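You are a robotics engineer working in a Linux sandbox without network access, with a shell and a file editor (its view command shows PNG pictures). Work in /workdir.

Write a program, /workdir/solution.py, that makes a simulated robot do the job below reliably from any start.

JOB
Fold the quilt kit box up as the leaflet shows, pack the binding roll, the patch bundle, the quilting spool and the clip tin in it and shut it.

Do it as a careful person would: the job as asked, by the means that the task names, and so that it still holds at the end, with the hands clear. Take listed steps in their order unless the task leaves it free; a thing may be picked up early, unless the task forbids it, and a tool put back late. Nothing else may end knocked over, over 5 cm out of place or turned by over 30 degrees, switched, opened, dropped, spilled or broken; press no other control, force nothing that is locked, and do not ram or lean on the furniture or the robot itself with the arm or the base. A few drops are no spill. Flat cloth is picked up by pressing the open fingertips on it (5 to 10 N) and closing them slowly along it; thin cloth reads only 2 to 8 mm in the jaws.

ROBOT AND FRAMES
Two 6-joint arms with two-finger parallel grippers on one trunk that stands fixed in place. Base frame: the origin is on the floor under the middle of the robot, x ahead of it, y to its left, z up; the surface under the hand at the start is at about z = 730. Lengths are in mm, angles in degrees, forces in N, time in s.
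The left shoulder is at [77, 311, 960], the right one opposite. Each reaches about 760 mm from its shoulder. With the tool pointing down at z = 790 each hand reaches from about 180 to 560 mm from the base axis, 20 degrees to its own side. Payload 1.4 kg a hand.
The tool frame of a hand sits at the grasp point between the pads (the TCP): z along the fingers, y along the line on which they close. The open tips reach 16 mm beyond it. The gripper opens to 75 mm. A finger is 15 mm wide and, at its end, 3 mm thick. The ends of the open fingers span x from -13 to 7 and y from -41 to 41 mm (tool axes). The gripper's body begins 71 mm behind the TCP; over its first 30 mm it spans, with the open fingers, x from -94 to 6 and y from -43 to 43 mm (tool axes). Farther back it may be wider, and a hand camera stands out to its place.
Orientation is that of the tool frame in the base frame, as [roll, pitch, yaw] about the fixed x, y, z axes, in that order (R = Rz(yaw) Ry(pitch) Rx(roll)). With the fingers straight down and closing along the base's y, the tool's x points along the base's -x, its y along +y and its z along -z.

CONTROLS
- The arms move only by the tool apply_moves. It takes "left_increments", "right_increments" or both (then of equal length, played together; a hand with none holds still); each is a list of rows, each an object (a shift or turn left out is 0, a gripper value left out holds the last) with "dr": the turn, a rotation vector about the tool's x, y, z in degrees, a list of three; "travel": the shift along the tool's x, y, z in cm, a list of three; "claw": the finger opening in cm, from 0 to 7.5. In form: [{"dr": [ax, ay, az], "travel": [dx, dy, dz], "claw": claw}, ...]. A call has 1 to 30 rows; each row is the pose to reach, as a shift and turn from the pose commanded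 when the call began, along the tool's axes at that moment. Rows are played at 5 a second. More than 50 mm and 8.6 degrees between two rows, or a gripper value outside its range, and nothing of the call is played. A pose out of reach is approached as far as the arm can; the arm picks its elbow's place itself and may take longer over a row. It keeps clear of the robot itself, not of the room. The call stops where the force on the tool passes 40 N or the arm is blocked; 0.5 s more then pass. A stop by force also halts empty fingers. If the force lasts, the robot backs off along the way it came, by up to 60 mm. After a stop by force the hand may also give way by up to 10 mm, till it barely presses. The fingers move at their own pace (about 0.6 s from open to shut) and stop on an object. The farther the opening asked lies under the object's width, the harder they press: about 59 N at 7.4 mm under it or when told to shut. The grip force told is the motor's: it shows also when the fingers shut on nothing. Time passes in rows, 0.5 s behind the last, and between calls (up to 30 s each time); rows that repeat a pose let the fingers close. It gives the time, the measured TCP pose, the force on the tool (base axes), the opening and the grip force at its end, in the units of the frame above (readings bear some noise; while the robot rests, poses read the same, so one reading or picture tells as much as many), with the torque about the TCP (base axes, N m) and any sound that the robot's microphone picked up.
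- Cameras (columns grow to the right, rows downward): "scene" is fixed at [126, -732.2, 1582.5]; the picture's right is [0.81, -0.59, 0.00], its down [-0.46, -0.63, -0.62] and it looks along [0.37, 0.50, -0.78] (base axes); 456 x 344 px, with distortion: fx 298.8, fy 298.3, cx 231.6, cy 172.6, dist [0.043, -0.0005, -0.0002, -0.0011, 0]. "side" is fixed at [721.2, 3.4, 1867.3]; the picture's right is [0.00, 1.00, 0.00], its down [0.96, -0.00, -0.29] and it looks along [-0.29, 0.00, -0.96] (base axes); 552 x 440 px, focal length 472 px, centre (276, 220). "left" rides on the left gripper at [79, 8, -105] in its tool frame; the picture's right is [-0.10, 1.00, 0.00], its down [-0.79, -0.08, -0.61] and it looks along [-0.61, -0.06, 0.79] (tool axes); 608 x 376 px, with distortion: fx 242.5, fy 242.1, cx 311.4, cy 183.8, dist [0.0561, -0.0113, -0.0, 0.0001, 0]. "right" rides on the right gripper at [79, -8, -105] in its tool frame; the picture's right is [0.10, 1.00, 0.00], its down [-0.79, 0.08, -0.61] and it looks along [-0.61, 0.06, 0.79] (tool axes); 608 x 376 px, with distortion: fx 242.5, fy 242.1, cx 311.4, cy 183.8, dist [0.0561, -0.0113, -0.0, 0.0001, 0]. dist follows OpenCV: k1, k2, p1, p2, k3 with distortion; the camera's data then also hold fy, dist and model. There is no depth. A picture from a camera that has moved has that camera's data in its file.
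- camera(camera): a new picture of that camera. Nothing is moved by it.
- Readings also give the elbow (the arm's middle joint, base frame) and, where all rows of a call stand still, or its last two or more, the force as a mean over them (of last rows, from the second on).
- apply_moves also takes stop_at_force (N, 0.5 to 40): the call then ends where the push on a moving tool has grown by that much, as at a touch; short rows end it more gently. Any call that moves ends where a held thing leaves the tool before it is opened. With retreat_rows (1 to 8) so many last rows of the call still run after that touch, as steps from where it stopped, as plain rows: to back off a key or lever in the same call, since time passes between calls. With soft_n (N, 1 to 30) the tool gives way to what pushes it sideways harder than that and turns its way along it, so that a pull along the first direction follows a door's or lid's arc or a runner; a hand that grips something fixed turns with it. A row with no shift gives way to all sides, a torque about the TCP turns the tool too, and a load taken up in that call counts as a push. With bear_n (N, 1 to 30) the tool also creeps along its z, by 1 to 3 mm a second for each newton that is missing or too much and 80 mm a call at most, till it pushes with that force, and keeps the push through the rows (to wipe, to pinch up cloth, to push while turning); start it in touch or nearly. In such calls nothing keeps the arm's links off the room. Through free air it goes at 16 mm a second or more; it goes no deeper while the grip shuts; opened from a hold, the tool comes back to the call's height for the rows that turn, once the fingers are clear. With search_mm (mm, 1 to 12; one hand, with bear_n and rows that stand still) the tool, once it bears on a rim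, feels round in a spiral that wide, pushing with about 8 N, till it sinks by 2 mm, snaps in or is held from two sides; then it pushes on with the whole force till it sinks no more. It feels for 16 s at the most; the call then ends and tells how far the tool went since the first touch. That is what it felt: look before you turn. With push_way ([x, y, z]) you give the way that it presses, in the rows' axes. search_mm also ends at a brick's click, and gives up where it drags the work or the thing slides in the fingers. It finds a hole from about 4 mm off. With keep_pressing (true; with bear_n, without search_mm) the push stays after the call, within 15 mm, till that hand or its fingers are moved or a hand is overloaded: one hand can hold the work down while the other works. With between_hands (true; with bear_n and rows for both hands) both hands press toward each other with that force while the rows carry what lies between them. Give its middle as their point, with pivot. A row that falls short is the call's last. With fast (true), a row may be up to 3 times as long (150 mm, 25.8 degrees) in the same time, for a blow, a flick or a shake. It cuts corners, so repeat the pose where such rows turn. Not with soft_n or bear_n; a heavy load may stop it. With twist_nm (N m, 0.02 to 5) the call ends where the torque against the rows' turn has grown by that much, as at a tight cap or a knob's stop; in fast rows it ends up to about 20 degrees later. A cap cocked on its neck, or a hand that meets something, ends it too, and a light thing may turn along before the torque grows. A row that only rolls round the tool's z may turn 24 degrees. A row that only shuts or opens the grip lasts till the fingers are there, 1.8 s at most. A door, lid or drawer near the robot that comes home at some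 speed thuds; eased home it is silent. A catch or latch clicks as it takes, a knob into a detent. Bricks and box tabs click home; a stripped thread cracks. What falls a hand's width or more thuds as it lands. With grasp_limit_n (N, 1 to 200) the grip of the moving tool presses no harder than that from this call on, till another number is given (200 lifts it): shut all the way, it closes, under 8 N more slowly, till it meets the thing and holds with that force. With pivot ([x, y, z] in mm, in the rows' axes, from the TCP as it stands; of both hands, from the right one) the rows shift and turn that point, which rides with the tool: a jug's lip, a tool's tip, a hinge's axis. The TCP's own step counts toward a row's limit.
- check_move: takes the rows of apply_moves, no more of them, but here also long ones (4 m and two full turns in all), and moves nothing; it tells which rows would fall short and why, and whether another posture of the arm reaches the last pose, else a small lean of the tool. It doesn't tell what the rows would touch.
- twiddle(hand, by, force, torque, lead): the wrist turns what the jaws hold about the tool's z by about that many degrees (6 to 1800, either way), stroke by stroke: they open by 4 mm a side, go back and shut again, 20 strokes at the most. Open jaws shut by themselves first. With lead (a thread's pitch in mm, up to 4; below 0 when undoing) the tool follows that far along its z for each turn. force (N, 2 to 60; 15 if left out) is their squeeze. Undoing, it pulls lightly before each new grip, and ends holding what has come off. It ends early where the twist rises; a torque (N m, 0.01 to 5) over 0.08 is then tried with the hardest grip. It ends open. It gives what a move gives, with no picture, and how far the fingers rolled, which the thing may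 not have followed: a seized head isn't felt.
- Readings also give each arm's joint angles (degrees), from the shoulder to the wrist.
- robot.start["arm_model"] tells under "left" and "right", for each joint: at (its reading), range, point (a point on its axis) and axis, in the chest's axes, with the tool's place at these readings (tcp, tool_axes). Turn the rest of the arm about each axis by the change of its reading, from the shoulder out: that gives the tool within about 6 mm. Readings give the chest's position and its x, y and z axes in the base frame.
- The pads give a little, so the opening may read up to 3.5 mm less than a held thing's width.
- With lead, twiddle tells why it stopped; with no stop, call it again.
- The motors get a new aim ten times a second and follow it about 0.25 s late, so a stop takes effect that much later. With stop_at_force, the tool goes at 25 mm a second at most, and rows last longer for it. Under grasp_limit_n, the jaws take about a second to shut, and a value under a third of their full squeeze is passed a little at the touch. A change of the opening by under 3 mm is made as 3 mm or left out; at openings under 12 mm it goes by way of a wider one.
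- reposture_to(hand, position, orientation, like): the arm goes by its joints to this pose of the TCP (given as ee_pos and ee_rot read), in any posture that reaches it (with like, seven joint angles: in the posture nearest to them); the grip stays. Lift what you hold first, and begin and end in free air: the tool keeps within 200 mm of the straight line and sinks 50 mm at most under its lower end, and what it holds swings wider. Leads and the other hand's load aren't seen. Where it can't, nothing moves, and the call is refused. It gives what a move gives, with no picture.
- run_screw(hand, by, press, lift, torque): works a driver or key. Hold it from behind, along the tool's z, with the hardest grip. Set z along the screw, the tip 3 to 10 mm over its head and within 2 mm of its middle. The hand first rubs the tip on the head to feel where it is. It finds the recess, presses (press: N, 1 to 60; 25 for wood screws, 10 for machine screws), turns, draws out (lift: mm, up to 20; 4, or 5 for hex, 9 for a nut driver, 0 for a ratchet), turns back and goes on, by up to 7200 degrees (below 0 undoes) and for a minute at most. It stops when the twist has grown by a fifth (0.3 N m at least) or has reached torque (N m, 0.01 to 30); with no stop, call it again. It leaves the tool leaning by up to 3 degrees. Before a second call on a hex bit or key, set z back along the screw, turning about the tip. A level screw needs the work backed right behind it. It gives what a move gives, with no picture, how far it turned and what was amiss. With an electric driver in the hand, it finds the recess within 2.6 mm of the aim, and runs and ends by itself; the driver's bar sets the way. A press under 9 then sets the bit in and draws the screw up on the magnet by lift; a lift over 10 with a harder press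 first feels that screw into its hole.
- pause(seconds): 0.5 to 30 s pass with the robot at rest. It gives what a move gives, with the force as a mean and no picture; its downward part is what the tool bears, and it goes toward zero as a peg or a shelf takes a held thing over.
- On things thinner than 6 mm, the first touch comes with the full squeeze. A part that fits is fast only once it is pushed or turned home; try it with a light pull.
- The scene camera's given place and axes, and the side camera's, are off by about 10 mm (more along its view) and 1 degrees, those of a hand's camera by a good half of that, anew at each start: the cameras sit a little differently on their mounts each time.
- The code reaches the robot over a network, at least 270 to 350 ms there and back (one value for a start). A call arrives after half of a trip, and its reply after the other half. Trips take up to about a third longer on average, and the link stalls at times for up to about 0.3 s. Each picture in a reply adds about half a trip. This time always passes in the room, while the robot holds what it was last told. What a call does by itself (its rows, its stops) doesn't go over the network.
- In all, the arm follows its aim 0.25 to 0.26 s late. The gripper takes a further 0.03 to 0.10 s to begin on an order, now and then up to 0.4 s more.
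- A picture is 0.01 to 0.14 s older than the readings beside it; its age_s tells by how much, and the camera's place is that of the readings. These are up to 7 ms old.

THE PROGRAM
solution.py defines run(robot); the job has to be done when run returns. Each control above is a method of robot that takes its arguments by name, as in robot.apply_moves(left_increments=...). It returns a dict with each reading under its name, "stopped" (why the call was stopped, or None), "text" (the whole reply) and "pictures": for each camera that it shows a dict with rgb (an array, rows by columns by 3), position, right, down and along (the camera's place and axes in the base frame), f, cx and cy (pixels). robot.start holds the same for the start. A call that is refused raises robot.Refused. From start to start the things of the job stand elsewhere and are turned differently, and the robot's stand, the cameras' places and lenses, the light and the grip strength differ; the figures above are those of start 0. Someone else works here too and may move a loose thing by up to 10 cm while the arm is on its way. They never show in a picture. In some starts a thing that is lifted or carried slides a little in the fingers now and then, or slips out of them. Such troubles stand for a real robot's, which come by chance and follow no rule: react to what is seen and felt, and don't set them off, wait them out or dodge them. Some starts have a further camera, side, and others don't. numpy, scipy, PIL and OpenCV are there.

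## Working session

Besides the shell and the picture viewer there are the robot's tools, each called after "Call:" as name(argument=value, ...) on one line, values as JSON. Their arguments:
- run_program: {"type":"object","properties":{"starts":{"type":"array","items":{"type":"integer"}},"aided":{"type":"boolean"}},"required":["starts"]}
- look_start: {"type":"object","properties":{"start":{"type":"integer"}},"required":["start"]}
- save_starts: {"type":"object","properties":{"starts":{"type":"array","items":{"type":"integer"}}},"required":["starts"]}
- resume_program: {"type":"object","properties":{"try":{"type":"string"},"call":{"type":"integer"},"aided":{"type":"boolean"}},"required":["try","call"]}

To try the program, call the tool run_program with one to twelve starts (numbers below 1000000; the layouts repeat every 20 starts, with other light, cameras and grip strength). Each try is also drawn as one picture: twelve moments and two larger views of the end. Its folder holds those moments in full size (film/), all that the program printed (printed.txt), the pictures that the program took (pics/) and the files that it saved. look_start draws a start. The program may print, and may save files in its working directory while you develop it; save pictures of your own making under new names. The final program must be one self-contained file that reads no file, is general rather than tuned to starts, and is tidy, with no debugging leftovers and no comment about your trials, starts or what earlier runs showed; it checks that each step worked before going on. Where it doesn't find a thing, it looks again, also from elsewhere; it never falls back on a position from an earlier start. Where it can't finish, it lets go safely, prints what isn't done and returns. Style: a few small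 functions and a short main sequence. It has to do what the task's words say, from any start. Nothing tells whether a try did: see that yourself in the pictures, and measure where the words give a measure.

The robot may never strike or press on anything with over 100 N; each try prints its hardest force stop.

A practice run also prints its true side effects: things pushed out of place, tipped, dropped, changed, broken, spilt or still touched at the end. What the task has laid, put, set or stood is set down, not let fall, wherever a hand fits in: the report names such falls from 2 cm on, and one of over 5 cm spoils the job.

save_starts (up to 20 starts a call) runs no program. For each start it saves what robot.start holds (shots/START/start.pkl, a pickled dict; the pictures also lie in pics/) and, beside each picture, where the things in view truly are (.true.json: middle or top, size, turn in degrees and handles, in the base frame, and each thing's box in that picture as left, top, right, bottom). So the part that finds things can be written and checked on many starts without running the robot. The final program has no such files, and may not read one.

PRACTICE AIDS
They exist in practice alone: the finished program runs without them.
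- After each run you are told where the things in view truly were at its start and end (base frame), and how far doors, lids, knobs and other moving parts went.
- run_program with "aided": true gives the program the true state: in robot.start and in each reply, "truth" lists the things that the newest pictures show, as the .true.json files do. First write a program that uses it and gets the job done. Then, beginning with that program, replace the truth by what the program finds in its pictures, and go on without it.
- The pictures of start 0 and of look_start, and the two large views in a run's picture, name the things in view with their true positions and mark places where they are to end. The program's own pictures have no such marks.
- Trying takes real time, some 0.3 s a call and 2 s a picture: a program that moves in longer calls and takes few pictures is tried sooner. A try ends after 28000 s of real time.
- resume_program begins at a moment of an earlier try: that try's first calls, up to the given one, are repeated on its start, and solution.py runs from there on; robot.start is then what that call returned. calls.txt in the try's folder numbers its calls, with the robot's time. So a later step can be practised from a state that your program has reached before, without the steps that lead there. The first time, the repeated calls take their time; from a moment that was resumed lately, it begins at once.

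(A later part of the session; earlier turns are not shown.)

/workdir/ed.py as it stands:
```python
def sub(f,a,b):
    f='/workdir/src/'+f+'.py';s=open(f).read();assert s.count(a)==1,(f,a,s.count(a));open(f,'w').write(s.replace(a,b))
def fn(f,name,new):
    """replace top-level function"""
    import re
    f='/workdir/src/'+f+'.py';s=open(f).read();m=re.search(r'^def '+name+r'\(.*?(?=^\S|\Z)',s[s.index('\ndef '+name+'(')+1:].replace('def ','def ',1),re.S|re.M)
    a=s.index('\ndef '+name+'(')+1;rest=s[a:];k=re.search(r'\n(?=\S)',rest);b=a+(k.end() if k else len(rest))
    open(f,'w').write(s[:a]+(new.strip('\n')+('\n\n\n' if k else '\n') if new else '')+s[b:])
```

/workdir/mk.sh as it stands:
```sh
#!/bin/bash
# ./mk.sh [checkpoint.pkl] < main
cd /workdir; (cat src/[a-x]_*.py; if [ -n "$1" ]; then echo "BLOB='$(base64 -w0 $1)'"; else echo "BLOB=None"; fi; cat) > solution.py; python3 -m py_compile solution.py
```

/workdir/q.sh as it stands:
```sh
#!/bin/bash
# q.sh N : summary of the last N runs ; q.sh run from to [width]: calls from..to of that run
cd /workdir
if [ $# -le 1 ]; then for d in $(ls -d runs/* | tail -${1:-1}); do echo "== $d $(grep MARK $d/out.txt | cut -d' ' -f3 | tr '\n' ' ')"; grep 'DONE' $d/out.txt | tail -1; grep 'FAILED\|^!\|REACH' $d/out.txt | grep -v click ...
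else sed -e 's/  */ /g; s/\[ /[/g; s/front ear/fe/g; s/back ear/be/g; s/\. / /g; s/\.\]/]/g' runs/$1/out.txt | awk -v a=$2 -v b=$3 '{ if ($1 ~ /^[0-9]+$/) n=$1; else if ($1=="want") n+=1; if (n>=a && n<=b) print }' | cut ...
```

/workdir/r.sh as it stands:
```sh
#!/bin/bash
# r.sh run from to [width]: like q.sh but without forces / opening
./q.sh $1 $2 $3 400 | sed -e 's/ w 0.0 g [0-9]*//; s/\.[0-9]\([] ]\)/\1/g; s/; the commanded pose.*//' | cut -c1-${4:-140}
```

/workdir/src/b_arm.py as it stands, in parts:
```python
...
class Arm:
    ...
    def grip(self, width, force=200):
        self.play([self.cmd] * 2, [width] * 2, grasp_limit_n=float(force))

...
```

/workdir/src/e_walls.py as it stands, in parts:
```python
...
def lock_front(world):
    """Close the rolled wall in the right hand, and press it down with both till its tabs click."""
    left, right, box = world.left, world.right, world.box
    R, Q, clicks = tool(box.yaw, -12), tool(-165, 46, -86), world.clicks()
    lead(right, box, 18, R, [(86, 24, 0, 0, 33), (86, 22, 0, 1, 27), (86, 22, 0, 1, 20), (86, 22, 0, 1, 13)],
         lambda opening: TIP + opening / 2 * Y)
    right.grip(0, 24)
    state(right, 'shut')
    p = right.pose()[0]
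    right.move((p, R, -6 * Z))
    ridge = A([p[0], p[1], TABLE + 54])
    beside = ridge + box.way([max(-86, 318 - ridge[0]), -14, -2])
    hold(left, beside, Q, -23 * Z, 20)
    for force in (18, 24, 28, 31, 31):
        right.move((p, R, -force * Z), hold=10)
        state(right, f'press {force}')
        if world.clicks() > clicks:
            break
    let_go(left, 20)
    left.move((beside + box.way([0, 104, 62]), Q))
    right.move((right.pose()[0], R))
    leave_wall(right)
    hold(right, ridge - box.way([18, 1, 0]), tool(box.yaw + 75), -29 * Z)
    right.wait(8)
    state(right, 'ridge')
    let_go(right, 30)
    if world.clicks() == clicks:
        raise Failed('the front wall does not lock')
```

Call:
resume_program(try="111_start5", call=241, aided=true)

```text
start 5: the program ran to its end; ended at 594 s after 66 calls; force stops 0; side effects: kit box front is still touched; kit box inner is still touched; picture: runs/113_start5/film.png
truly, at the start (base frame, mm): quilt kit box middle [393.0, -274.0, 731.0], turned 164.0 degrees; binding roll middle [449.0, 57.0, 753.0], turned 119.0 degrees; quilt kit box inside top [392.0, -276.0, 733.0], turned 164.0 degrees; patch bundle middle [310.0, 54.0, 749.0], turned 123.0 degrees; quilting spool middle [391.0, 108.0, 755.0], turned 119.0 degrees; clip tin middle [362.0, 3.0, 747.0], turned 116.0 degrees; quilt kit box right side middle [279.0, -242.0, 731.0], turned to 0.0 degrees (shut 90.0, open 0.0); quilt kit box right front ear middle [308.0, -137.0, 731.0], turned to -0.0 degrees (shut 90.0, open 0.0); quilt kit box right back ear middle [250.0, -347.0, 731.0], turned to 0.0 degrees (shut 90.0, open 0.0); quilt kit box front wall middle [422.0, -169.0, 731.0], turned to -0.0 degrees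 (shut 90.0, open 0.0); quilt kit box back wall middle [363.0, -380.0, 731.0], turned to -0.0 degrees (shut 90.0, open 0.0); quilt kit box wall top middle [430.0, -142.0, 731.0], turned to -0.0 degrees (shut 90.0, open 0.0); quilt kit box inner wall middle [437.0, -115.0, 731.0], turned to -0.0 degrees (shut 90.0, open 0.0); quilt kit box left side middle [507.0, -306.0, 731.0], turned to 0.0 degrees (shut 90.0, open 0.0); quilt kit box right lid wing middle [230.0, -454.0, 731.0], turned to 0.0 degrees (shut 90.0, open 0.0); quilt kit box left front ear middle [537.0, -200.0, 731.0], turned to -0.0 degrees (shut 90.0, open 0.0)
truly, at the end (base frame, mm): quilt kit box middle [422.0, -236.0, 734.0], turned -104.0 degrees; binding roll middle [449.0, 57.0, 753.0], turned 119.0 degrees; quilt kit box inside top [423.0, -236.0, 735.0], turned -104.0 degrees; patch bundle middle [310.0, 54.0, 749.0], turned 123.0 degrees; quilting spool middle [391.0, 108.0, 755.0], turned 119.0 degrees; clip tin middle [362.0, 3.0, 747.0], turned 116.0 degrees; quilt kit box inner wall middle [346.0, -217.0, 763.0], turned to 119.9 degrees (shut 90.0, open 0.0); quilt kit box front wall middle [340.0, -216.0, 759.0], turned to 90.5 degrees (shut 90.0, open 0.0); quilt kit box wall top middle [343.0, -217.0, 786.0], turned to 59.5 degrees (shut 90.0, open 0.0); quilt kit box left front ear middle [359.0, -154.0, 761.0], turned to 90.0 degrees (shut 90.0, open 0.0); quilt kit box right front ear middle [328.0, -279.0, 758.0], turned to 90.0 degrees (shut 90.0, open 0.0); quilt kit box left side middle [445.0, -145.0, 762.0], turned to 89.4 degrees (shut 90.0, open 0.0); quilt kit box right side middle [399.0, -327.0, 757.0], turned to 89.5 degrees (shut 90.0, open 0.0); quilt kit box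 left back ear middle [526.0, -193.0, 761.0], turned to 68.9 degrees (shut 90.0, open 0.0); quilt kit box right back ear middle [492.0, -323.0, 757.0], turned to 72.1 degrees (shut 90.0, open 0.0); quilt kit box back wall middle [528.0, -262.0, 738.0], turned to 8.2 degrees (shut 90.0, open 0.0)
truly, parts that move: quilt kit box right side turns from 90 (shut) to 0 (open) degrees: 0 at the start, 0 to 89.5 on the way, 89.5 at the end; quilt kit box right front ear turns from 90 (shut) to 0 (open) degrees: -0 at the start, -0 to 90.7 on the way, 90 at the end; quilt kit box right back ear turns from 90 (shut) to 0 (open) degrees: 0 at the start, 0 to 72.5 on the way, 72.1 at the end; quilt kit box front wall turns from 90 (shut) to 0 (open) degrees: -0 at the start, -0 to 90.6 on the way, 90.5 at the end; quilt kit box back wall turns from 90 (shut) to 0 (open) degrees: -0 at the start, -0.7 to 8.2 on the way, 8.2 at the end; quilt kit box wall top turns from 90 (shut) to 0 (open) degrees: -0 at the start, -0 to 63.4 on the way, 59.5 at the end; quilt kit box inner wall turns from 90 (shut) to 0 (open) degrees: -0 at the start, -0 to 128.7 on the way, 119.9 at the end; quilt kit box left side turns from 90 (shut) to 0 (open) degrees: 0 at the start, 0 to 89.4 on the way, 89.4 at the end
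FAILED the box gives way under the finger
```

```bash
cd /workdir && ./r.sh 113_start5 252 300 | sed -e 's/ F \[[^]]*\]//'
```

```text
252 want 123 55 [-1 -4 0] l [-61 134 41] w 19 g 0 front=16 top=10 inner=66 d [1 -3 2] 
253 want 111 62 [-1 -4 -1 ] l [-59 107 64] w 42 g 0 front=40 inner=69 d [1 -3 2] 
254 want 98 68 [-0 -5 -1] l [-58 94 72] w 42 g 0 front=55 inner=61 d [1 -3 2] 
255 want 84 73 [0 -5 -1] l [-58 78 78] w 42 g 0 front=70 top=7 inner=54 d [1 -3 2] 
257 want 72 75 [0 -4 -2] l [-59 64 83] w 42 g 0 front=78 inner=52 d [2 -3 2] 
258 want 61 75 [0 -4 -3] l [-59 54 81 ] w 42 g 2 front=87 top=5 inner=50 d [2 -3 2] 
259 want 55 70 [0 -2 -5] l [-57 49 74] w 42 g 2 front=90 top=6 inner=58 fe-=90 d [2 -3 2] 
260 want 52 62 [-0 0 -6] l [-57 45 65 ] w 42 g 2 top=11 inner=75 d [2 -3 2] 
261 want 52 53 [-0 2 -5] l [-57 47 52] w 42 g 2 inner=102 d [2 -3 2] 
262 want 53 46 [-0 2 -5] l [-56 50 46] w 42 g 2 inner=117 d [2 -3 2] 
263 want 53 46 [-1 3 -5 ] l [-56 50 46 ] w 42 g 2 d [2 -3 2] 
264 eased l [-55 47 48 ] w 42 g 1 front=88 top=8 inner=112 d [2 -3 2] 
269 over r [17 93 69] w 43 g 0 d [2 -3 2] 
270 want 93 54 [0 0 -2] r [17 93 54] w 43 g 0 inner=114 d [1 -3 2] 
271 want 92 42 [0 0 -3] r [17 92 42] w 43 g 0 front=90 top=10 inner=126 side-=85 d [1 -3 2] 
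272 want 90 37 [0 0 -4] r [17 90 40] w 39 g 0 d [1 -1 2] 
273 left up l [-36 233 145] w 42 g 0 inner=128 d [1 -1 2] 
MARK over 273
274 want 86 24 [0 0 -4] r [16 86 25] w 33 g 1 top=12 d [1 -1 1] 
275 want 86 22 [0 0 -4] r [17 83 25 ] w 26 g 7 top=20 d [0 -3 0] 
! 276 right ['stopped in row 1 (right hand): the held thing left the tool
277 want 86 22 [0 1 -4] r [17 82 25] w 19 g 8 top=31 side-=87 d [-0 -4 0] 
! 278 right ['stopped in row 1 (right hand): the held thing left the tool
279 want 86 22 [0 1 -4 ] r [17 85 23] w 13 g 6 top=46 inner=124 side+=88 d [-0 -0 -0] 
280 shut r [17 81 22] w 9 g 21 top=54 d [-0 -0 -0] 
288 hold l [-57 65 55] top=58 inner=121 d [-0 -0 -0] 
289 hold l [-58 67 49] d [-0 -0 -0] 
290 press 18 r [18 81 22] w 8 g 38 top=60 inner=120 d [-0 -0 -0] 
291 press 24 r [18 81 23] w 8 g 38 d [-0 -0 -0] 
292 press 28 r [17 81 23] w 8 g 38 d [-0 -0 -0] 
293 press 31 r [17 81 23] w 8 g 37 top=62 inner=118 d [-0 -0 -0] 
294 press 31 r [17 81 23] w 8 g 38 d [-0 -0 -0] 
```

```bash
cd /workdir && grep -h "press [123]\|shut r" runs/111_start[14]/out.txt | sed -e 's/  */ /g; s/\[ /[/g; s/ d \[.*//' | cut -c1-110; python3 - <<'E'
from ed import *
sub('e_walls',"    right.grip(0, 24)\n","    right.grip(7.2)\n")
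E
./mk.sh runs/113_start5/ck_over.pkl <<'E'
def main(w): lock_front(w)
E
```

```text
287 shut r [17.6 78.6 23.7] F [-8. -5. 1.] w 12.1 g 20 top=44 inner=127
296 press 18 r [20. 79. 21.4] F [3. -0. 9.] w 8.6 g 22
297 press 24 r [19.8 79.4 21. ] F [6. 2. 16.] w 8.6 g 23 top=66 inner=114
298 press 28 r [19.6 79.5 19.5] F [6. 1. 19.] w 8.9 g 24 top=80 inner=100
285 shut r [16.4 78.6 22.5] F [-8. -5. 3.] w 10.8 g 20 top=49
294 press 18 r [18.4 79.5 21.3] F [5. 0. 12.] w 8.6 g 23 top=61
295 press 24 r [17.9 79.8 20.9] F [2. 1. 17.] w 8.6 g 24 top=65 inner=115
296 press 28 r [18.1 79.5 20.6] F [1. -1. 19.] w 8.6 g 24 top=69 inner=111
297 press 31 r [18.3 79.7 19. ] F [5. 0. 23.] w 9.0 g 25 top=81 inner=100 side-=89
```

Call:
resume_program(try="113_start5", call=273, aided=true)

```text
start 5: the program ran to its end; ended at 600 s after 32 calls; force stops 0; side effects: none; picture: runs/114_start5/film.png
truly, at the start (base frame, mm): quilt kit box middle [393.0, -274.0, 731.0], turned 164.0 degrees; binding roll middle [449.0, 57.0, 753.0], turned 119.0 degrees; quilt kit box inside top [392.0, -276.0, 733.0], turned 164.0 degrees; patch bundle middle [310.0, 54.0, 749.0], turned 123.0 degrees; quilting spool middle [391.0, 108.0, 755.0], turned 119.0 degrees; clip tin middle [362.0, 3.0, 747.0], turned 116.0 degrees; quilt kit box right side middle [279.0, -242.0, 731.0], turned to 0.0 degrees (shut 90.0, open 0.0); quilt kit box right front ear middle [308.0, -137.0, 731.0], turned to -0.0 degrees (shut 90.0, open 0.0); quilt kit box right back ear middle [250.0, -347.0, 731.0], turned to 0.0 degrees (shut 90.0, open 0.0); quilt kit box front wall middle [422.0, -169.0, 731.0], turned to -0.0 degrees (shut 90.0, open 0.0); quilt kit box back wall middle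 [363.0, -380.0, 731.0], turned to -0.0 degrees (shut 90.0, open 0.0); quilt kit box wall top middle [430.0, -142.0, 731.0], turned to -0.0 degrees (shut 90.0, open 0.0); quilt kit box inner wall middle [437.0, -115.0, 731.0], turned to -0.0 degrees (shut 90.0, open 0.0); quilt kit box left side middle [507.0, -306.0, 731.0], turned to 0.0 degrees (shut 90.0, open 0.0); quilt kit box right lid wing middle [230.0, -454.0, 731.0], turned to 0.0 degrees (shut 90.0, open 0.0); quilt kit box left front ear middle [537.0, -200.0, 731.0], turned to -0.0 degrees (shut 90.0, open 0.0)
truly, at the end (base frame, mm): quilt kit box middle [370.0, -264.0, 732.0], turned 179.0 degrees; binding roll middle [449.0, 57.0, 753.0], turned 119.0 degrees; quilt kit box inside top [370.0, -266.0, 733.0], turned 179.0 degrees; patch bundle middle [310.0, 54.0, 749.0], turned 123.0 degrees; quilting spool middle [391.0, 108.0, 755.0], turned 119.0 degrees; clip tin middle [362.0, 3.0, 747.0], turned 116.0 degrees; quilt kit box inner wall middle [372.0, -173.0, 784.0], turned to 76.2 degrees (shut 90.0, open 0.0); quilt kit box wall top middle [373.0, -150.0, 775.0], turned to 36.4 degrees (shut 90.0, open 0.0); quilt kit box front wall middle [372.0, -165.0, 751.0], turned to 52.2 degrees (shut 90.0, open 0.0); quilt kit box right front ear middle [308.0, -181.0, 757.0], turned to 88.1 degrees (shut 90.0, open 0.0); quilt kit box left front ear middle [436.0, -185.0, 756.0], turned to 90.0 degrees (shut 90.0, open 0.0); quilt kit box right side middle [277.0, -262.0, 757.0], turned to 89.9 degrees (shut 90.0, open 0.0); quilt kit box left side middle [463.0, -267.0, 757.0], turned to 90.6 degrees (shut 90.0, open 0.0); quilt kit box right back ear middle [301.0, -352.0, 757.0], turned to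 72.1 degrees (shut 90.0, open 0.0); quilt kit box left back ear middle [435.0, -357.0, 756.0], turned to 68.7 degrees (shut 90.0, open 0.0); parts board middle [379.0, 56.0, 734.0], turned 119.0 degrees
truly, parts that move: quilt kit box right side turns from 90 (shut) to 0 (open) degrees: 0 at the start, 0 to 90.6 on the way, 89.9 at the end; quilt kit box right front ear turns from 90 (shut) to 0 (open) degrees: -0 at the start, -0 to 105.7 on the way, 88.1 at the end; quilt kit box right back ear turns from 90 (shut) to 0 (open) degrees: 0 at the start, 0 to 72.5 on the way, 72.1 at the end; quilt kit box front wall turns from 90 (shut) to 0 (open) degrees: -0 at the start, -0 to 90.6 on the way, 52.2 at the end; quilt kit box back wall turns from 90 (shut) to 0 (open) degrees: -0 at the start, -0.7 to -0 on the way, 0 at the end; quilt kit box wall top turns from 90 (shut) to 0 (open) degrees: -0 at the start, -0 to 68.9 on the way, 36.4 at the end; quilt kit box inner wall turns from 90 (shut) to 0 (open) degrees: -0 at the start, -0 to 128.5 on the way, 76.2 at the end; quilt kit box left side turns from 90 (shut) to 0 (open) degrees: 0 at the start, 0 to 90.6 on the way, 90.6 at the end
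FAILED the front wall does not lock
```

```bash
cd /workdir && ./q.sh 114_start5 277 310
```

```text
278 want 86 22 [0.2 1 -4.1] r [17.7 85.6 23.1] F [-8 -4 5] w 13.4 g 3 top=50 inner=121 d [-0.9 -1.8 -0.1] 
279 shut r [17.8 80.4 22.5] F [-7 -3 4] w 8.3 g 35 top=57 side-=88 d [-0.9 -1.8 -0.6] 
287 hold l [-58.2 64.9 55.6] F [-0 1 10] w 0.0 g 46 top=58 d [-0.9 -1.8 -0.6] 
288 hold l [-58.4 66.8 50.1] F [-1 1 24] w 0.0 g 46 d [-0.9 -1.8 -0.6] 
289 press 18 r [18.6 80.1 23 ] F [-0 -2 16] w 8.3 g 35 top=60 inner=120 d [-0.9 -1.8 -0.6] 
290 press 24 r [18.3 80.1 23.5] F [-4 -2 24] w 8.3 g 35 d [-0.9 -1.8 -0.6] 
291 press 28 r [18.3 80.2 23.8] F [-4 -3 26] w 8.3 g 35 top=62 inner=118 d [-0.9 -1.8 -0.1] 
292 press 31 r [18.1 80.2 23.8] F [-1 -3 28] w 8.6 g 36 top=65 inner=115 d [-0.9 -1.8 -0.1] 
293 press 31 r [18 79.9 23.7] F [-1 -3 28] w 8.6 g 37 top=68 inner=112 d [-0.9 -1.8 -0.1] 
302 hold r [1.9 78.6 54.5] F [-1 -1 9] w 0.0 g 28 front=53 top=40 inner=82 side-=90 side+=90 d [6.1 1.2 -1.2] 
303 hold r [-1.1 76.3 52.9] F [1 1 29] w 0.0 g 28 top=37 inner=85 d [6.1 1.2 -1.2] 
304 ridge r [-0.8 73.4 52.4] F [0 -1 28] w 0.0 g 28 front=57 fe-=106 fe+=107 d [6.1 1.2 -1.2] 
FAILED the front wall does not lock
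```

```bash
cd /workdir && ls && wc -l src/*.py && cat mk.sh && cat q.sh && cat r.sh && cat ed.py
```

```text
__pycache__
an1.py
an2.py
an3.py
an4.py
an5.py
an6.py
avg.png
bodyfit.py
clear.py
e.py
e2.py
ed.py
kin.py
lay.py
lg.py
lg2.py
lg3.py
lib0.py
lib1.py
m.jpg
m.png
m1.txt
m2.png
m_shut.txt
main.txt
mk.sh
mont.py
p.sh
pics
q.sh
r.sh
rect.py
rect2.py
runs
shots
solution.py
src
start0
t.py
top.py
truthlib.py
vis0.py
  103 src/a_kin.py
  208 src/b_arm.py
   77 src/c_box.py
  108 src/c_eye.py
   73 src/c_things.py
   90 src/c_world.py
  181 src/d_fold.py
  160 src/e_walls.py
  178 src/f_lid.py
  137 src/g_pack.py
   99 src/h_main.py
   85 src/x_dev.py
 1499 total
#!/bin/bash
# ./mk.sh [checkpoint.pkl] < main
cd /workdir; (cat src/[a-x]_*.py; if [ -n "$1" ]; then echo "BLOB='$(base64 -w0 $1)'"; else echo "BLOB=None"; fi; cat) > solution.py; python3 -m py_compile solution.py
#!/bin/bash
# q.sh N : summary of the last N runs ; q.sh run from to [width]: calls from..to of that run
cd /workdir
if [ $# -le 1 ]; then for d in $(ls -d runs/* | tail -${1:-1}); do echo "== $d $(grep MARK $d/out.txt | cut -d' ' -f3 | tr '\n' ' ')"; grep 'DONE' $d/out.txt | tail -1; grep 'FAILED\|^!\|REACH' $d/out.txt | grep -v click | sed -e 's/  */ /g; s/\[ /[/g' | cut -c1-170 | tail -5; tail -3 $d/printed.txt | grep -v FAILED | cut -c1-200; done
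else sed -e 's/  */ /g; s/\[ /[/g; s/front ear/fe/g; s/back ear/be/g; s/\. / /g; s/\.\]/]/g' runs/$1/out.txt | awk -v a=$2 -v b=$3 '{ if ($1 ~ /^[0-9]+$/) n=$1; else if ($1=="want") n+=1; if (n>=a && n<=b) print }' | cut -c1-${4:-150}; fi
#!/bin/bash
# r.sh run from to [width]: like q.sh but without forces / opening
./q.sh $1 $2 $3 400 | sed -e 's/ w 0.0 g [0-9]*//; s/\.[0-9]\([] ]\)/\1/g; s/; the commanded pose.*//' | cut -c1-${4:-140}
def sub(f,a,b):
    f='/workdir/src/'+f+'.py';s=open(f).read();assert s.count(a)==1,(f,a,s.count(a));open(f,'w').write(s.replace(a,b))
def fn(f,name,new):
    """replace top-level function"""
    import re
    f='/workdir/src/'+f+'.py';s=open(f).read();m=re.search(r'^def '+name+r'\(.*?(?=^\S|\Z)',s[s.index('\ndef '+name+'(')+1:].replace('def ','def ',1),re.S|re.M)
    a=s.index('\ndef '+name+'(')+1;rest=s[a:];k=re.search(r'\n(?=\S)',rest);b=a+(k.end() if k else len(rest))
    open(f,'w').write(s[:a]+(new.strip('\n')+('\n\n\n' if k else '\n') if new else '')+s[b:])
```

```bash
cd /workdir && cat src/a_kin.py src/b_arm.py
```

```text
import re

import cv2
import numpy as np
from scipy.linalg import block_diag
from scipy.optimize import least_squares
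from scipy.spatial.transform import Rotation

A = np.array
X, Y, Z = np.eye(3)
TABLE = 730.0
TIP = A([0, 0, 17.0])
DOWN = np.diag([-1.0, 1, -1])
WRIST = A([44, 0, 166.3])
SIGN = {'right': 1, 'left': -1}
LOW = A([-148, -88, 2, -88, 2, -118.0])
HIGH = A([173, 118, 175, 88, 178, 118.0])
STIFF = A([1.4, 1.4, 1.4, 0.22, 0.2, 0.2])
FLEX = A([0, 0, 0.11, 0.44, 0.44, 0.44])


def sin(a):
    return np.sin(np.radians(a))


def cos(a):
    return np.cos(np.radians(a))


def atan(y, x):
    return np.degrees(np.arctan2(y, x))


def norm(v):
    return np.linalg.norm(v, axis=-1)


def rot(v):
    """Rotation matrix of a rotation vector in degrees."""
    return cv2.Rodrigues(np.radians(A(v, float)))[0]


def unrot(R):
    return np.degrees(Rotation.from_matrix(R).as_rotvec())


def heading(a):
    return A([cos(a), sin(a), 0])


def tool(yaw, tilt=0, toward=None):
    """Tool pointing down and turned by yaw, its tip then swung by tilt toward a heading."""
    toward = yaw if toward is None else toward
    return rot(-tilt * heading(toward + 90)) @ rot(yaw * Z) @ DOWN


def between(R0, R1, k):
    """Tool axes part of the way from R0 to R1, turning so that the wrist never passes its back side."""
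    parts = []
    for R in (R0, R1):
        tilt = np.cross(-Z, R[:, 2])
        tilt *= atan(norm(tilt), -R[2, 2]) / max(norm(tilt), 1e-9)
        parts.append(np.r_[tilt, atan(*(rot(-tilt) @ R @ DOWN)[1::-1, 0])])
    v = parts[0] + (parts[1] - parts[0]) * k
    return rot(v[:3]) @ rot(v[3] * Z) @ DOWN


def shoulder(side):
    return A([60, -300.0 * SIGN[side], 960])


def chain(side, q):
    """Joint origins, joint axes, TCP and tool axes of an arm."""
    s, base = SIGN[side], shoulder(side)
    R = rot(s * q[0] * Z)
    p1 = base + 20 * R[:, 0]
    p2 = p1 + R @ rot(q[1] * Y) @ [0, 0, 264]
    p3 = p2 + R @ rot((q[1] + q[2]) * Y) @ [-60, 0, 245]
    R4 = R @ rot((q[1] + q[2] + q[3]) * Y)
    wrist = p3 + 74 * R4[:, 2]
    T = R4 @ rot(s * (q[4] - 90) * X) @ rot(s * q[5] * Z)
    axes = A([s * Z, R[:, 1], R[:, 1], R[:, 1], s * R4[:, 0], s * T[:, 2]])
    return A([base, p1, p2, p3, wrist, wrist]), axes, wrist + T @ WRIST, T


def forward(side, q):
    return chain(side, q)[2:]


def inverse(side, p, T):
    """Joint angles for a TCP pose, and the least room left to full stretch or a joint's end."""
    s, w = SIGN[side], p - T @ WRIST - shoulder(side)
    a = atan(w[1], w[0])
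    M = rot(-a * Z) @ T
    pitch = atan(M[0, 2], M[2, 2]) % 360
    r, h = np.hypot(w[0], w[1]) - 20 - 74 * sin(pitch), w[2] - 74 * cos(pitch)
    d, upper, fore = np.hypot(r, h), 264, np.hypot(60, 245)
    bend = np.degrees(np.arccos(np.clip((d * d - upper ** 2 - fore ** 2) / (2 * upper * fore), -1, 1)))
    q2 = atan(r, h) - atan(fore * sin(bend), upper + fore * cos(bend))
    q3 = bend + atan(60, 245)
    q5 = 90 - s * np.degrees(np.arcsin(np.clip(M[1, 2], -1, 1)))
    q = A([s * a, q2, q3, pitch - q2 - q3, q5, s * atan(M[1, 0], M[1, 1])])
    return q, min(upper + fore - d, (q - LOW).min(), (HIGH - q).min())


def gravity(side, q):
    """Torques that the arm's own weight puts on its joints."""
    points, axes, _, T = chain(side, q)
    masses = ((1, 1.5, points[1:3].mean(0)), (2, 1.0, points[2:4].mean(0)), (3, 0.8, points[4]),
              (5, 0.8, points[4] + T @ [10, 0, 70]))
    return sum(-9.8e-3 * kg * np.cross(axes, at - points)[:, 2] * (np.arange(6) <= link) for link, kg, at in masses)


def drag(side, q):
    """How far friction lets each joint trail its command: rising (row 0) and falling (row 1)."""
    g2, g3 = abs(gravity(side, q)[1:3])
    return A([[0.3, 0.3 + 0.09 * g2, 0.1 + 0.15 * g3, 0.7, 0.8, 0.75],
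              [0.3, 0.45 + 0.11 * g2, 0.15 + 0.2 * g3, 0.8, 0.8, 0.75]])


class Arm:
    """One arm, commanded by its joints so that friction, sag under a push and its errors are allowed for.

    The errors: six joint offsets, the shift and lean of its foot, the shift and turn of its camera.
    """

    def __init__(self, robot, side):
        self.robot, self.side = robot, side
        self.error, self.gain, self.clicks = np.zeros(17), np.ones((2, 6)), 0
        self.read(robot.start)
        self.halt(self.q)
        self.restart()

    def read(self, reply):
        side = self.side
        self.reply, self.opening = reply, reply[side + '_opening']
        self.squeeze = reply[side + '_gripper_force']
        self.clicks += str(reply.get('heard')).count('click')
        q = np.delete(A(reply[side + '_joint angles']), 2)
        points, axes, p, R = chain(side, q)
        seen = Rotation.from_euler('xyz', reply[side + '_ee_rot'], degrees=True).as_matrix()
        J = np.r_[np.radians(np.cross(axes, p - points)).T, axes.T, np.eye(6)]
        error = np.r_[reply[side + '_ee_pos'] - p, unrot(seen @ R.T), np.zeros(6)]
        self.q = q + np.linalg.lstsq(J, error, rcond=None)[0]

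    def halt(self, cmd):
        self.cmd, self.goal, self.lead, self.push = cmd, self.q, np.zeros(6), np.zeros(3)

    def restart(self):
        """Make the place where the arm stands its commanded one."""
        q, (p, R) = self.q, forward(self.side, self.q)
        angles = Rotation.from_matrix(R).as_euler('xyz', degrees=True)
        try:
            self.read(self.robot.reposture_to(hand=self.side, position=p.tolist(), orientation=angles.tolist(),
                                              like=np.insert(q, 2, 0).tolist()))
            self.halt(q)
        except self.robot.Refused as e:
            print('! refused', e)

    def place(self, q, at, error):
        p, R = forward(self.side, q + error[:6] + FLEX * gravity(self.side, q))
        foot, lean = shoulder(self.side), rot([*error[9:11], 0])
        return foot + error[6:9] + lean @ (p + R @ at - foot), lean @ R

    def pose(self, at=TIP, error=None):
        """Where a point of the tool is, and the tool's axes."""
        return self.place(self.q - 0.07 * (self.cmd - self.q), at, self.error if error is None else error)

    def aim(self, at=TIP):
        """Where a point of the tool was last sent, and the tool's axes."""
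        return self.place(self.goal, at, self.error)

    def solve(self, p, R, at=TIP):
        """Joint readings that bring a point of the tool to a place, and the room left to the joints' ends."""
        foot, lean = shoulder(self.side), rot([*self.error[9:11], 0])
        q = inverse(self.side, foot + (p - R @ at - foot - self.error[6:9]) @ lean, lean.T @ R)
        return q[0] - self.error[:6] - FLEX * gravity(self.side, q[0]), q[1]

    def lag(self, q, lead):
        d = drag(self.side, q) * self.gain
        return lead * np.where(lead > 0, d[0], d[1])

    def learn(self, moved):
        d = drag(self.side, self.q)
        for j in np.flatnonzero(moved):
            k = int(self.lead[j] < 0)
            seen = (self.cmd[j] - self.q[j]) * np.sign(self.lead[j]) / d[k, j]
            self.gain[k, j] += 0.5 * (np.clip(seen, 0.4, 1.8) - self.gain[k, j])

    def increments(self, rows):
        """Rows of joint commands and openings, in the form that the robot takes."""
        (p0, R0), steps = forward(self.side, self.cmd), []
        for cmd, claw in rows:
            p, R = forward(self.side, cmd)
            steps.append({'dr': unrot(R0.T @ R).tolist(), 'travel': (R0.T @ (p - p0) / 10).tolist()})
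            if claw is not None:
                steps[-1]['claw'] = float(np.clip(claw, 0, 75)) / 10
        return {self.side + '_increments': steps}

    def short_steps(self, rows):
        """The rows, with more between them where a step would be too long."""
        steps, last = [], self.cmd
        for cmd, claw in rows:
            (p0, R0), (p1, R1) = forward(self.side, last), forward(self.side, cmd)
            n = int(max(norm(p1 - p0) / 46, norm(unrot(R0.T @ R1)) / 7.8, abs(cmd - last).max() / 14)) + 1
            steps += [(last + (cmd - last) * (i + 1) / n, claw) for i in range(n)]
            last = cmd
        return steps

    def play(self, cmds, claws, **options):
        """Play joint commands, one or more rows each. False if the robot cut them short."""
        rows = self.short_steps(zip(cmds, claws))
        while rows:
            self.read(self.robot.apply_moves(**self.increments(rows[:30]), **options))
            note(self, rows[:30][-1][0])
            stop = re.search(r'stopped in row (\d+)', self.reply['text'])
            short = re.search(r'out of reach.*?row (\d+):.*?short by ([\d.]+) mm and ([\d.]+)', self.reply['text'])
            if stop and 'held thing' in self.reply['text']:
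                self.cmd = self.q
                rows = self.short_steps(rows[int(stop[1]) - 1:])
            elif self.reply['stopped']:
                self.halt(self.q)
                return False
            elif short:
                before, after = ([self.cmd] + [cmd for cmd, _ in rows])[int(short[1]) - 1:][:2]
                (p0, R0), (p, R) = forward(self.side, before), forward(self.side, after)
                left = (float(short[2]) + 3 * float(short[3])) / (norm(p - p0) + 3 * norm(unrot(R0.T @ R)) + 0.01)
                self.halt(after + (before - after) * min(left, 1))
                return False
            else:
                self.cmd, rows = rows[:30][-1][0], rows[30:]
        return True

    def plan(self, stops, at, claw=None, step=30, turn=6):
        """Joint commands and openings that lead a point of the tool through stops (place, axes, force, opening).

        A stop may leave out the force. With an opening, the fingers follow it and 'at' is a function of it.
        """
        width = self.opening
        point = at if callable(at) else lambda w: at
        (p0, R0), f0 = self.aim(point(width)), self.push
        run, cmds, claws = np.zeros(6), [], []
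        for p1, R1, *rest in stops:
            f1 = rest[0] + np.zeros(3) if rest else np.zeros(3)
            w1 = rest[1] if len(rest) > 1 else width
            swing = 2 * norm(unrot(R0.T @ between(R0, R1, 0.5)))
            n = int(max(norm(p1 - p0) / step, swing / turn, norm(f1 - f0) / 4, abs(w1 - width) / 8) - 0.01) + 1
            for k in np.arange(1, n + 1) / n:
                p, w = p0 + (p1 - p0) * k, width + (w1 - width) * k
                q, room = self.solve(p, between(R0, R1, k), point(w))
                if room < 1 and k == 1: print('REACH', self.side, p, q, room)
                points, axes = chain(self.side, q + self.error[:6])[:2]
                torque = np.cross(axes, p - points) @ (f0 + (f1 - f0) * k) / 1000
                d = q - self.goal
                run = np.where(run * d > 0, run + d, d)
                self.lead, self.goal = np.clip(self.lead + d / 0.15, -1, 1), q
                cmds.append(np.clip(q + 0.93 * self.lag(q, self.lead) + torque / STIFF, LOW + 0.5, HIGH - 0.5))
                claws.append(w if len(rest) > 1 else claw)
            p0, R0, f0, width = p1, R1, f1, w1
        self.push = f0
        return cmds, claws, run

    def move(self, *stops, at=TIP, claw=None, step=30, turn=6, hold=1, free=False, **options):
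        (cmds, claws, run), start = self.plan(stops, at, claw, step, turn), self.q
        done = self.play(cmds + cmds[-1:] * hold, claws + claws[-1:] * hold, **options)
        if done and free:
            self.learn((abs(run) > 0.6) & (abs(self.q - start) > 0.2) & (abs(self.lead) > 0.9))
        return done

    def feel(self, at, most):
        """Take what a point of the tool has fallen short by as a change of the load on it. Gives that way."""
        at = at(self.opening) if callable(at) else at
        here = self.pose(at)[0]
        points, axes = chain(self.side, self.q + self.error[:6])[:2]
        J, short = np.cross(axes, here - points), self.aim(at)[0] - here
        push = self.push + 0.7 * np.linalg.solve(np.radians(J.T) @ (J / STIFF[:, None]) / 1000 + 0.3 * np.eye(3), short)
        self.push = push * min(1, most / max(norm(push), 1))
        return short

    def bear(self, p, R, *opening, at=TIP, most=12, more=0, **options):
        """Go to a stop against a load."""
        self.move((p, R, self.push + more, *opening), at=at, **options)
        return self.feel(at, most)

    def settle(self, within=1.0):
        """In free air, work off what friction has left of the last move."""
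        for _ in range(3):
            (p, R), (p1, R1) = self.pose(), self.aim()
            if norm(p - p1) < within and norm(unrot(R.T @ R1)) < within:
                return
            error, start = self.goal - self.q, self.q
            way, off = np.sign(error), abs(error) > [0.05, 0.06, 0.06, 0.12, 0.15, 0.3]
            lag = abs(self.lag(self.goal, way))
            lead = np.maximum(0.8 * lag, np.minimum((self.cmd - self.q) * way, 1.5 * lag) - 0.25 * abs(error))
            cmd, self.lead = np.where(off, self.goal + way * lead, self.cmd), np.where(off, way, self.lead)
            self.play([(self.cmd + cmd) / 2, cmd, cmd], [None] * 3)
            self.learn(off & ((self.q - start) * way > 0.12))

    def reaches(self, *stops, at=TIP):
        """Whether the robot lets a point of the tool go through these stops."""
        rows = [(self.solve(p, R, at)[0], None) for p, R in stops]
        return 'would fall short' not in self.robot.check_move(**self.increments(rows))['text']

    def grip(self, width, force=200):
        self.play([self.cmd] * 2, [width] * 2, grasp_limit_n=float(force))

    def wait(self, seconds):
        self.read(self.robot.pause(seconds=seconds))

    def picture(self):
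        return Picture(self.robot.camera(camera=self.side)['pictures'][self.side], *forward(self.side, self.q))
```

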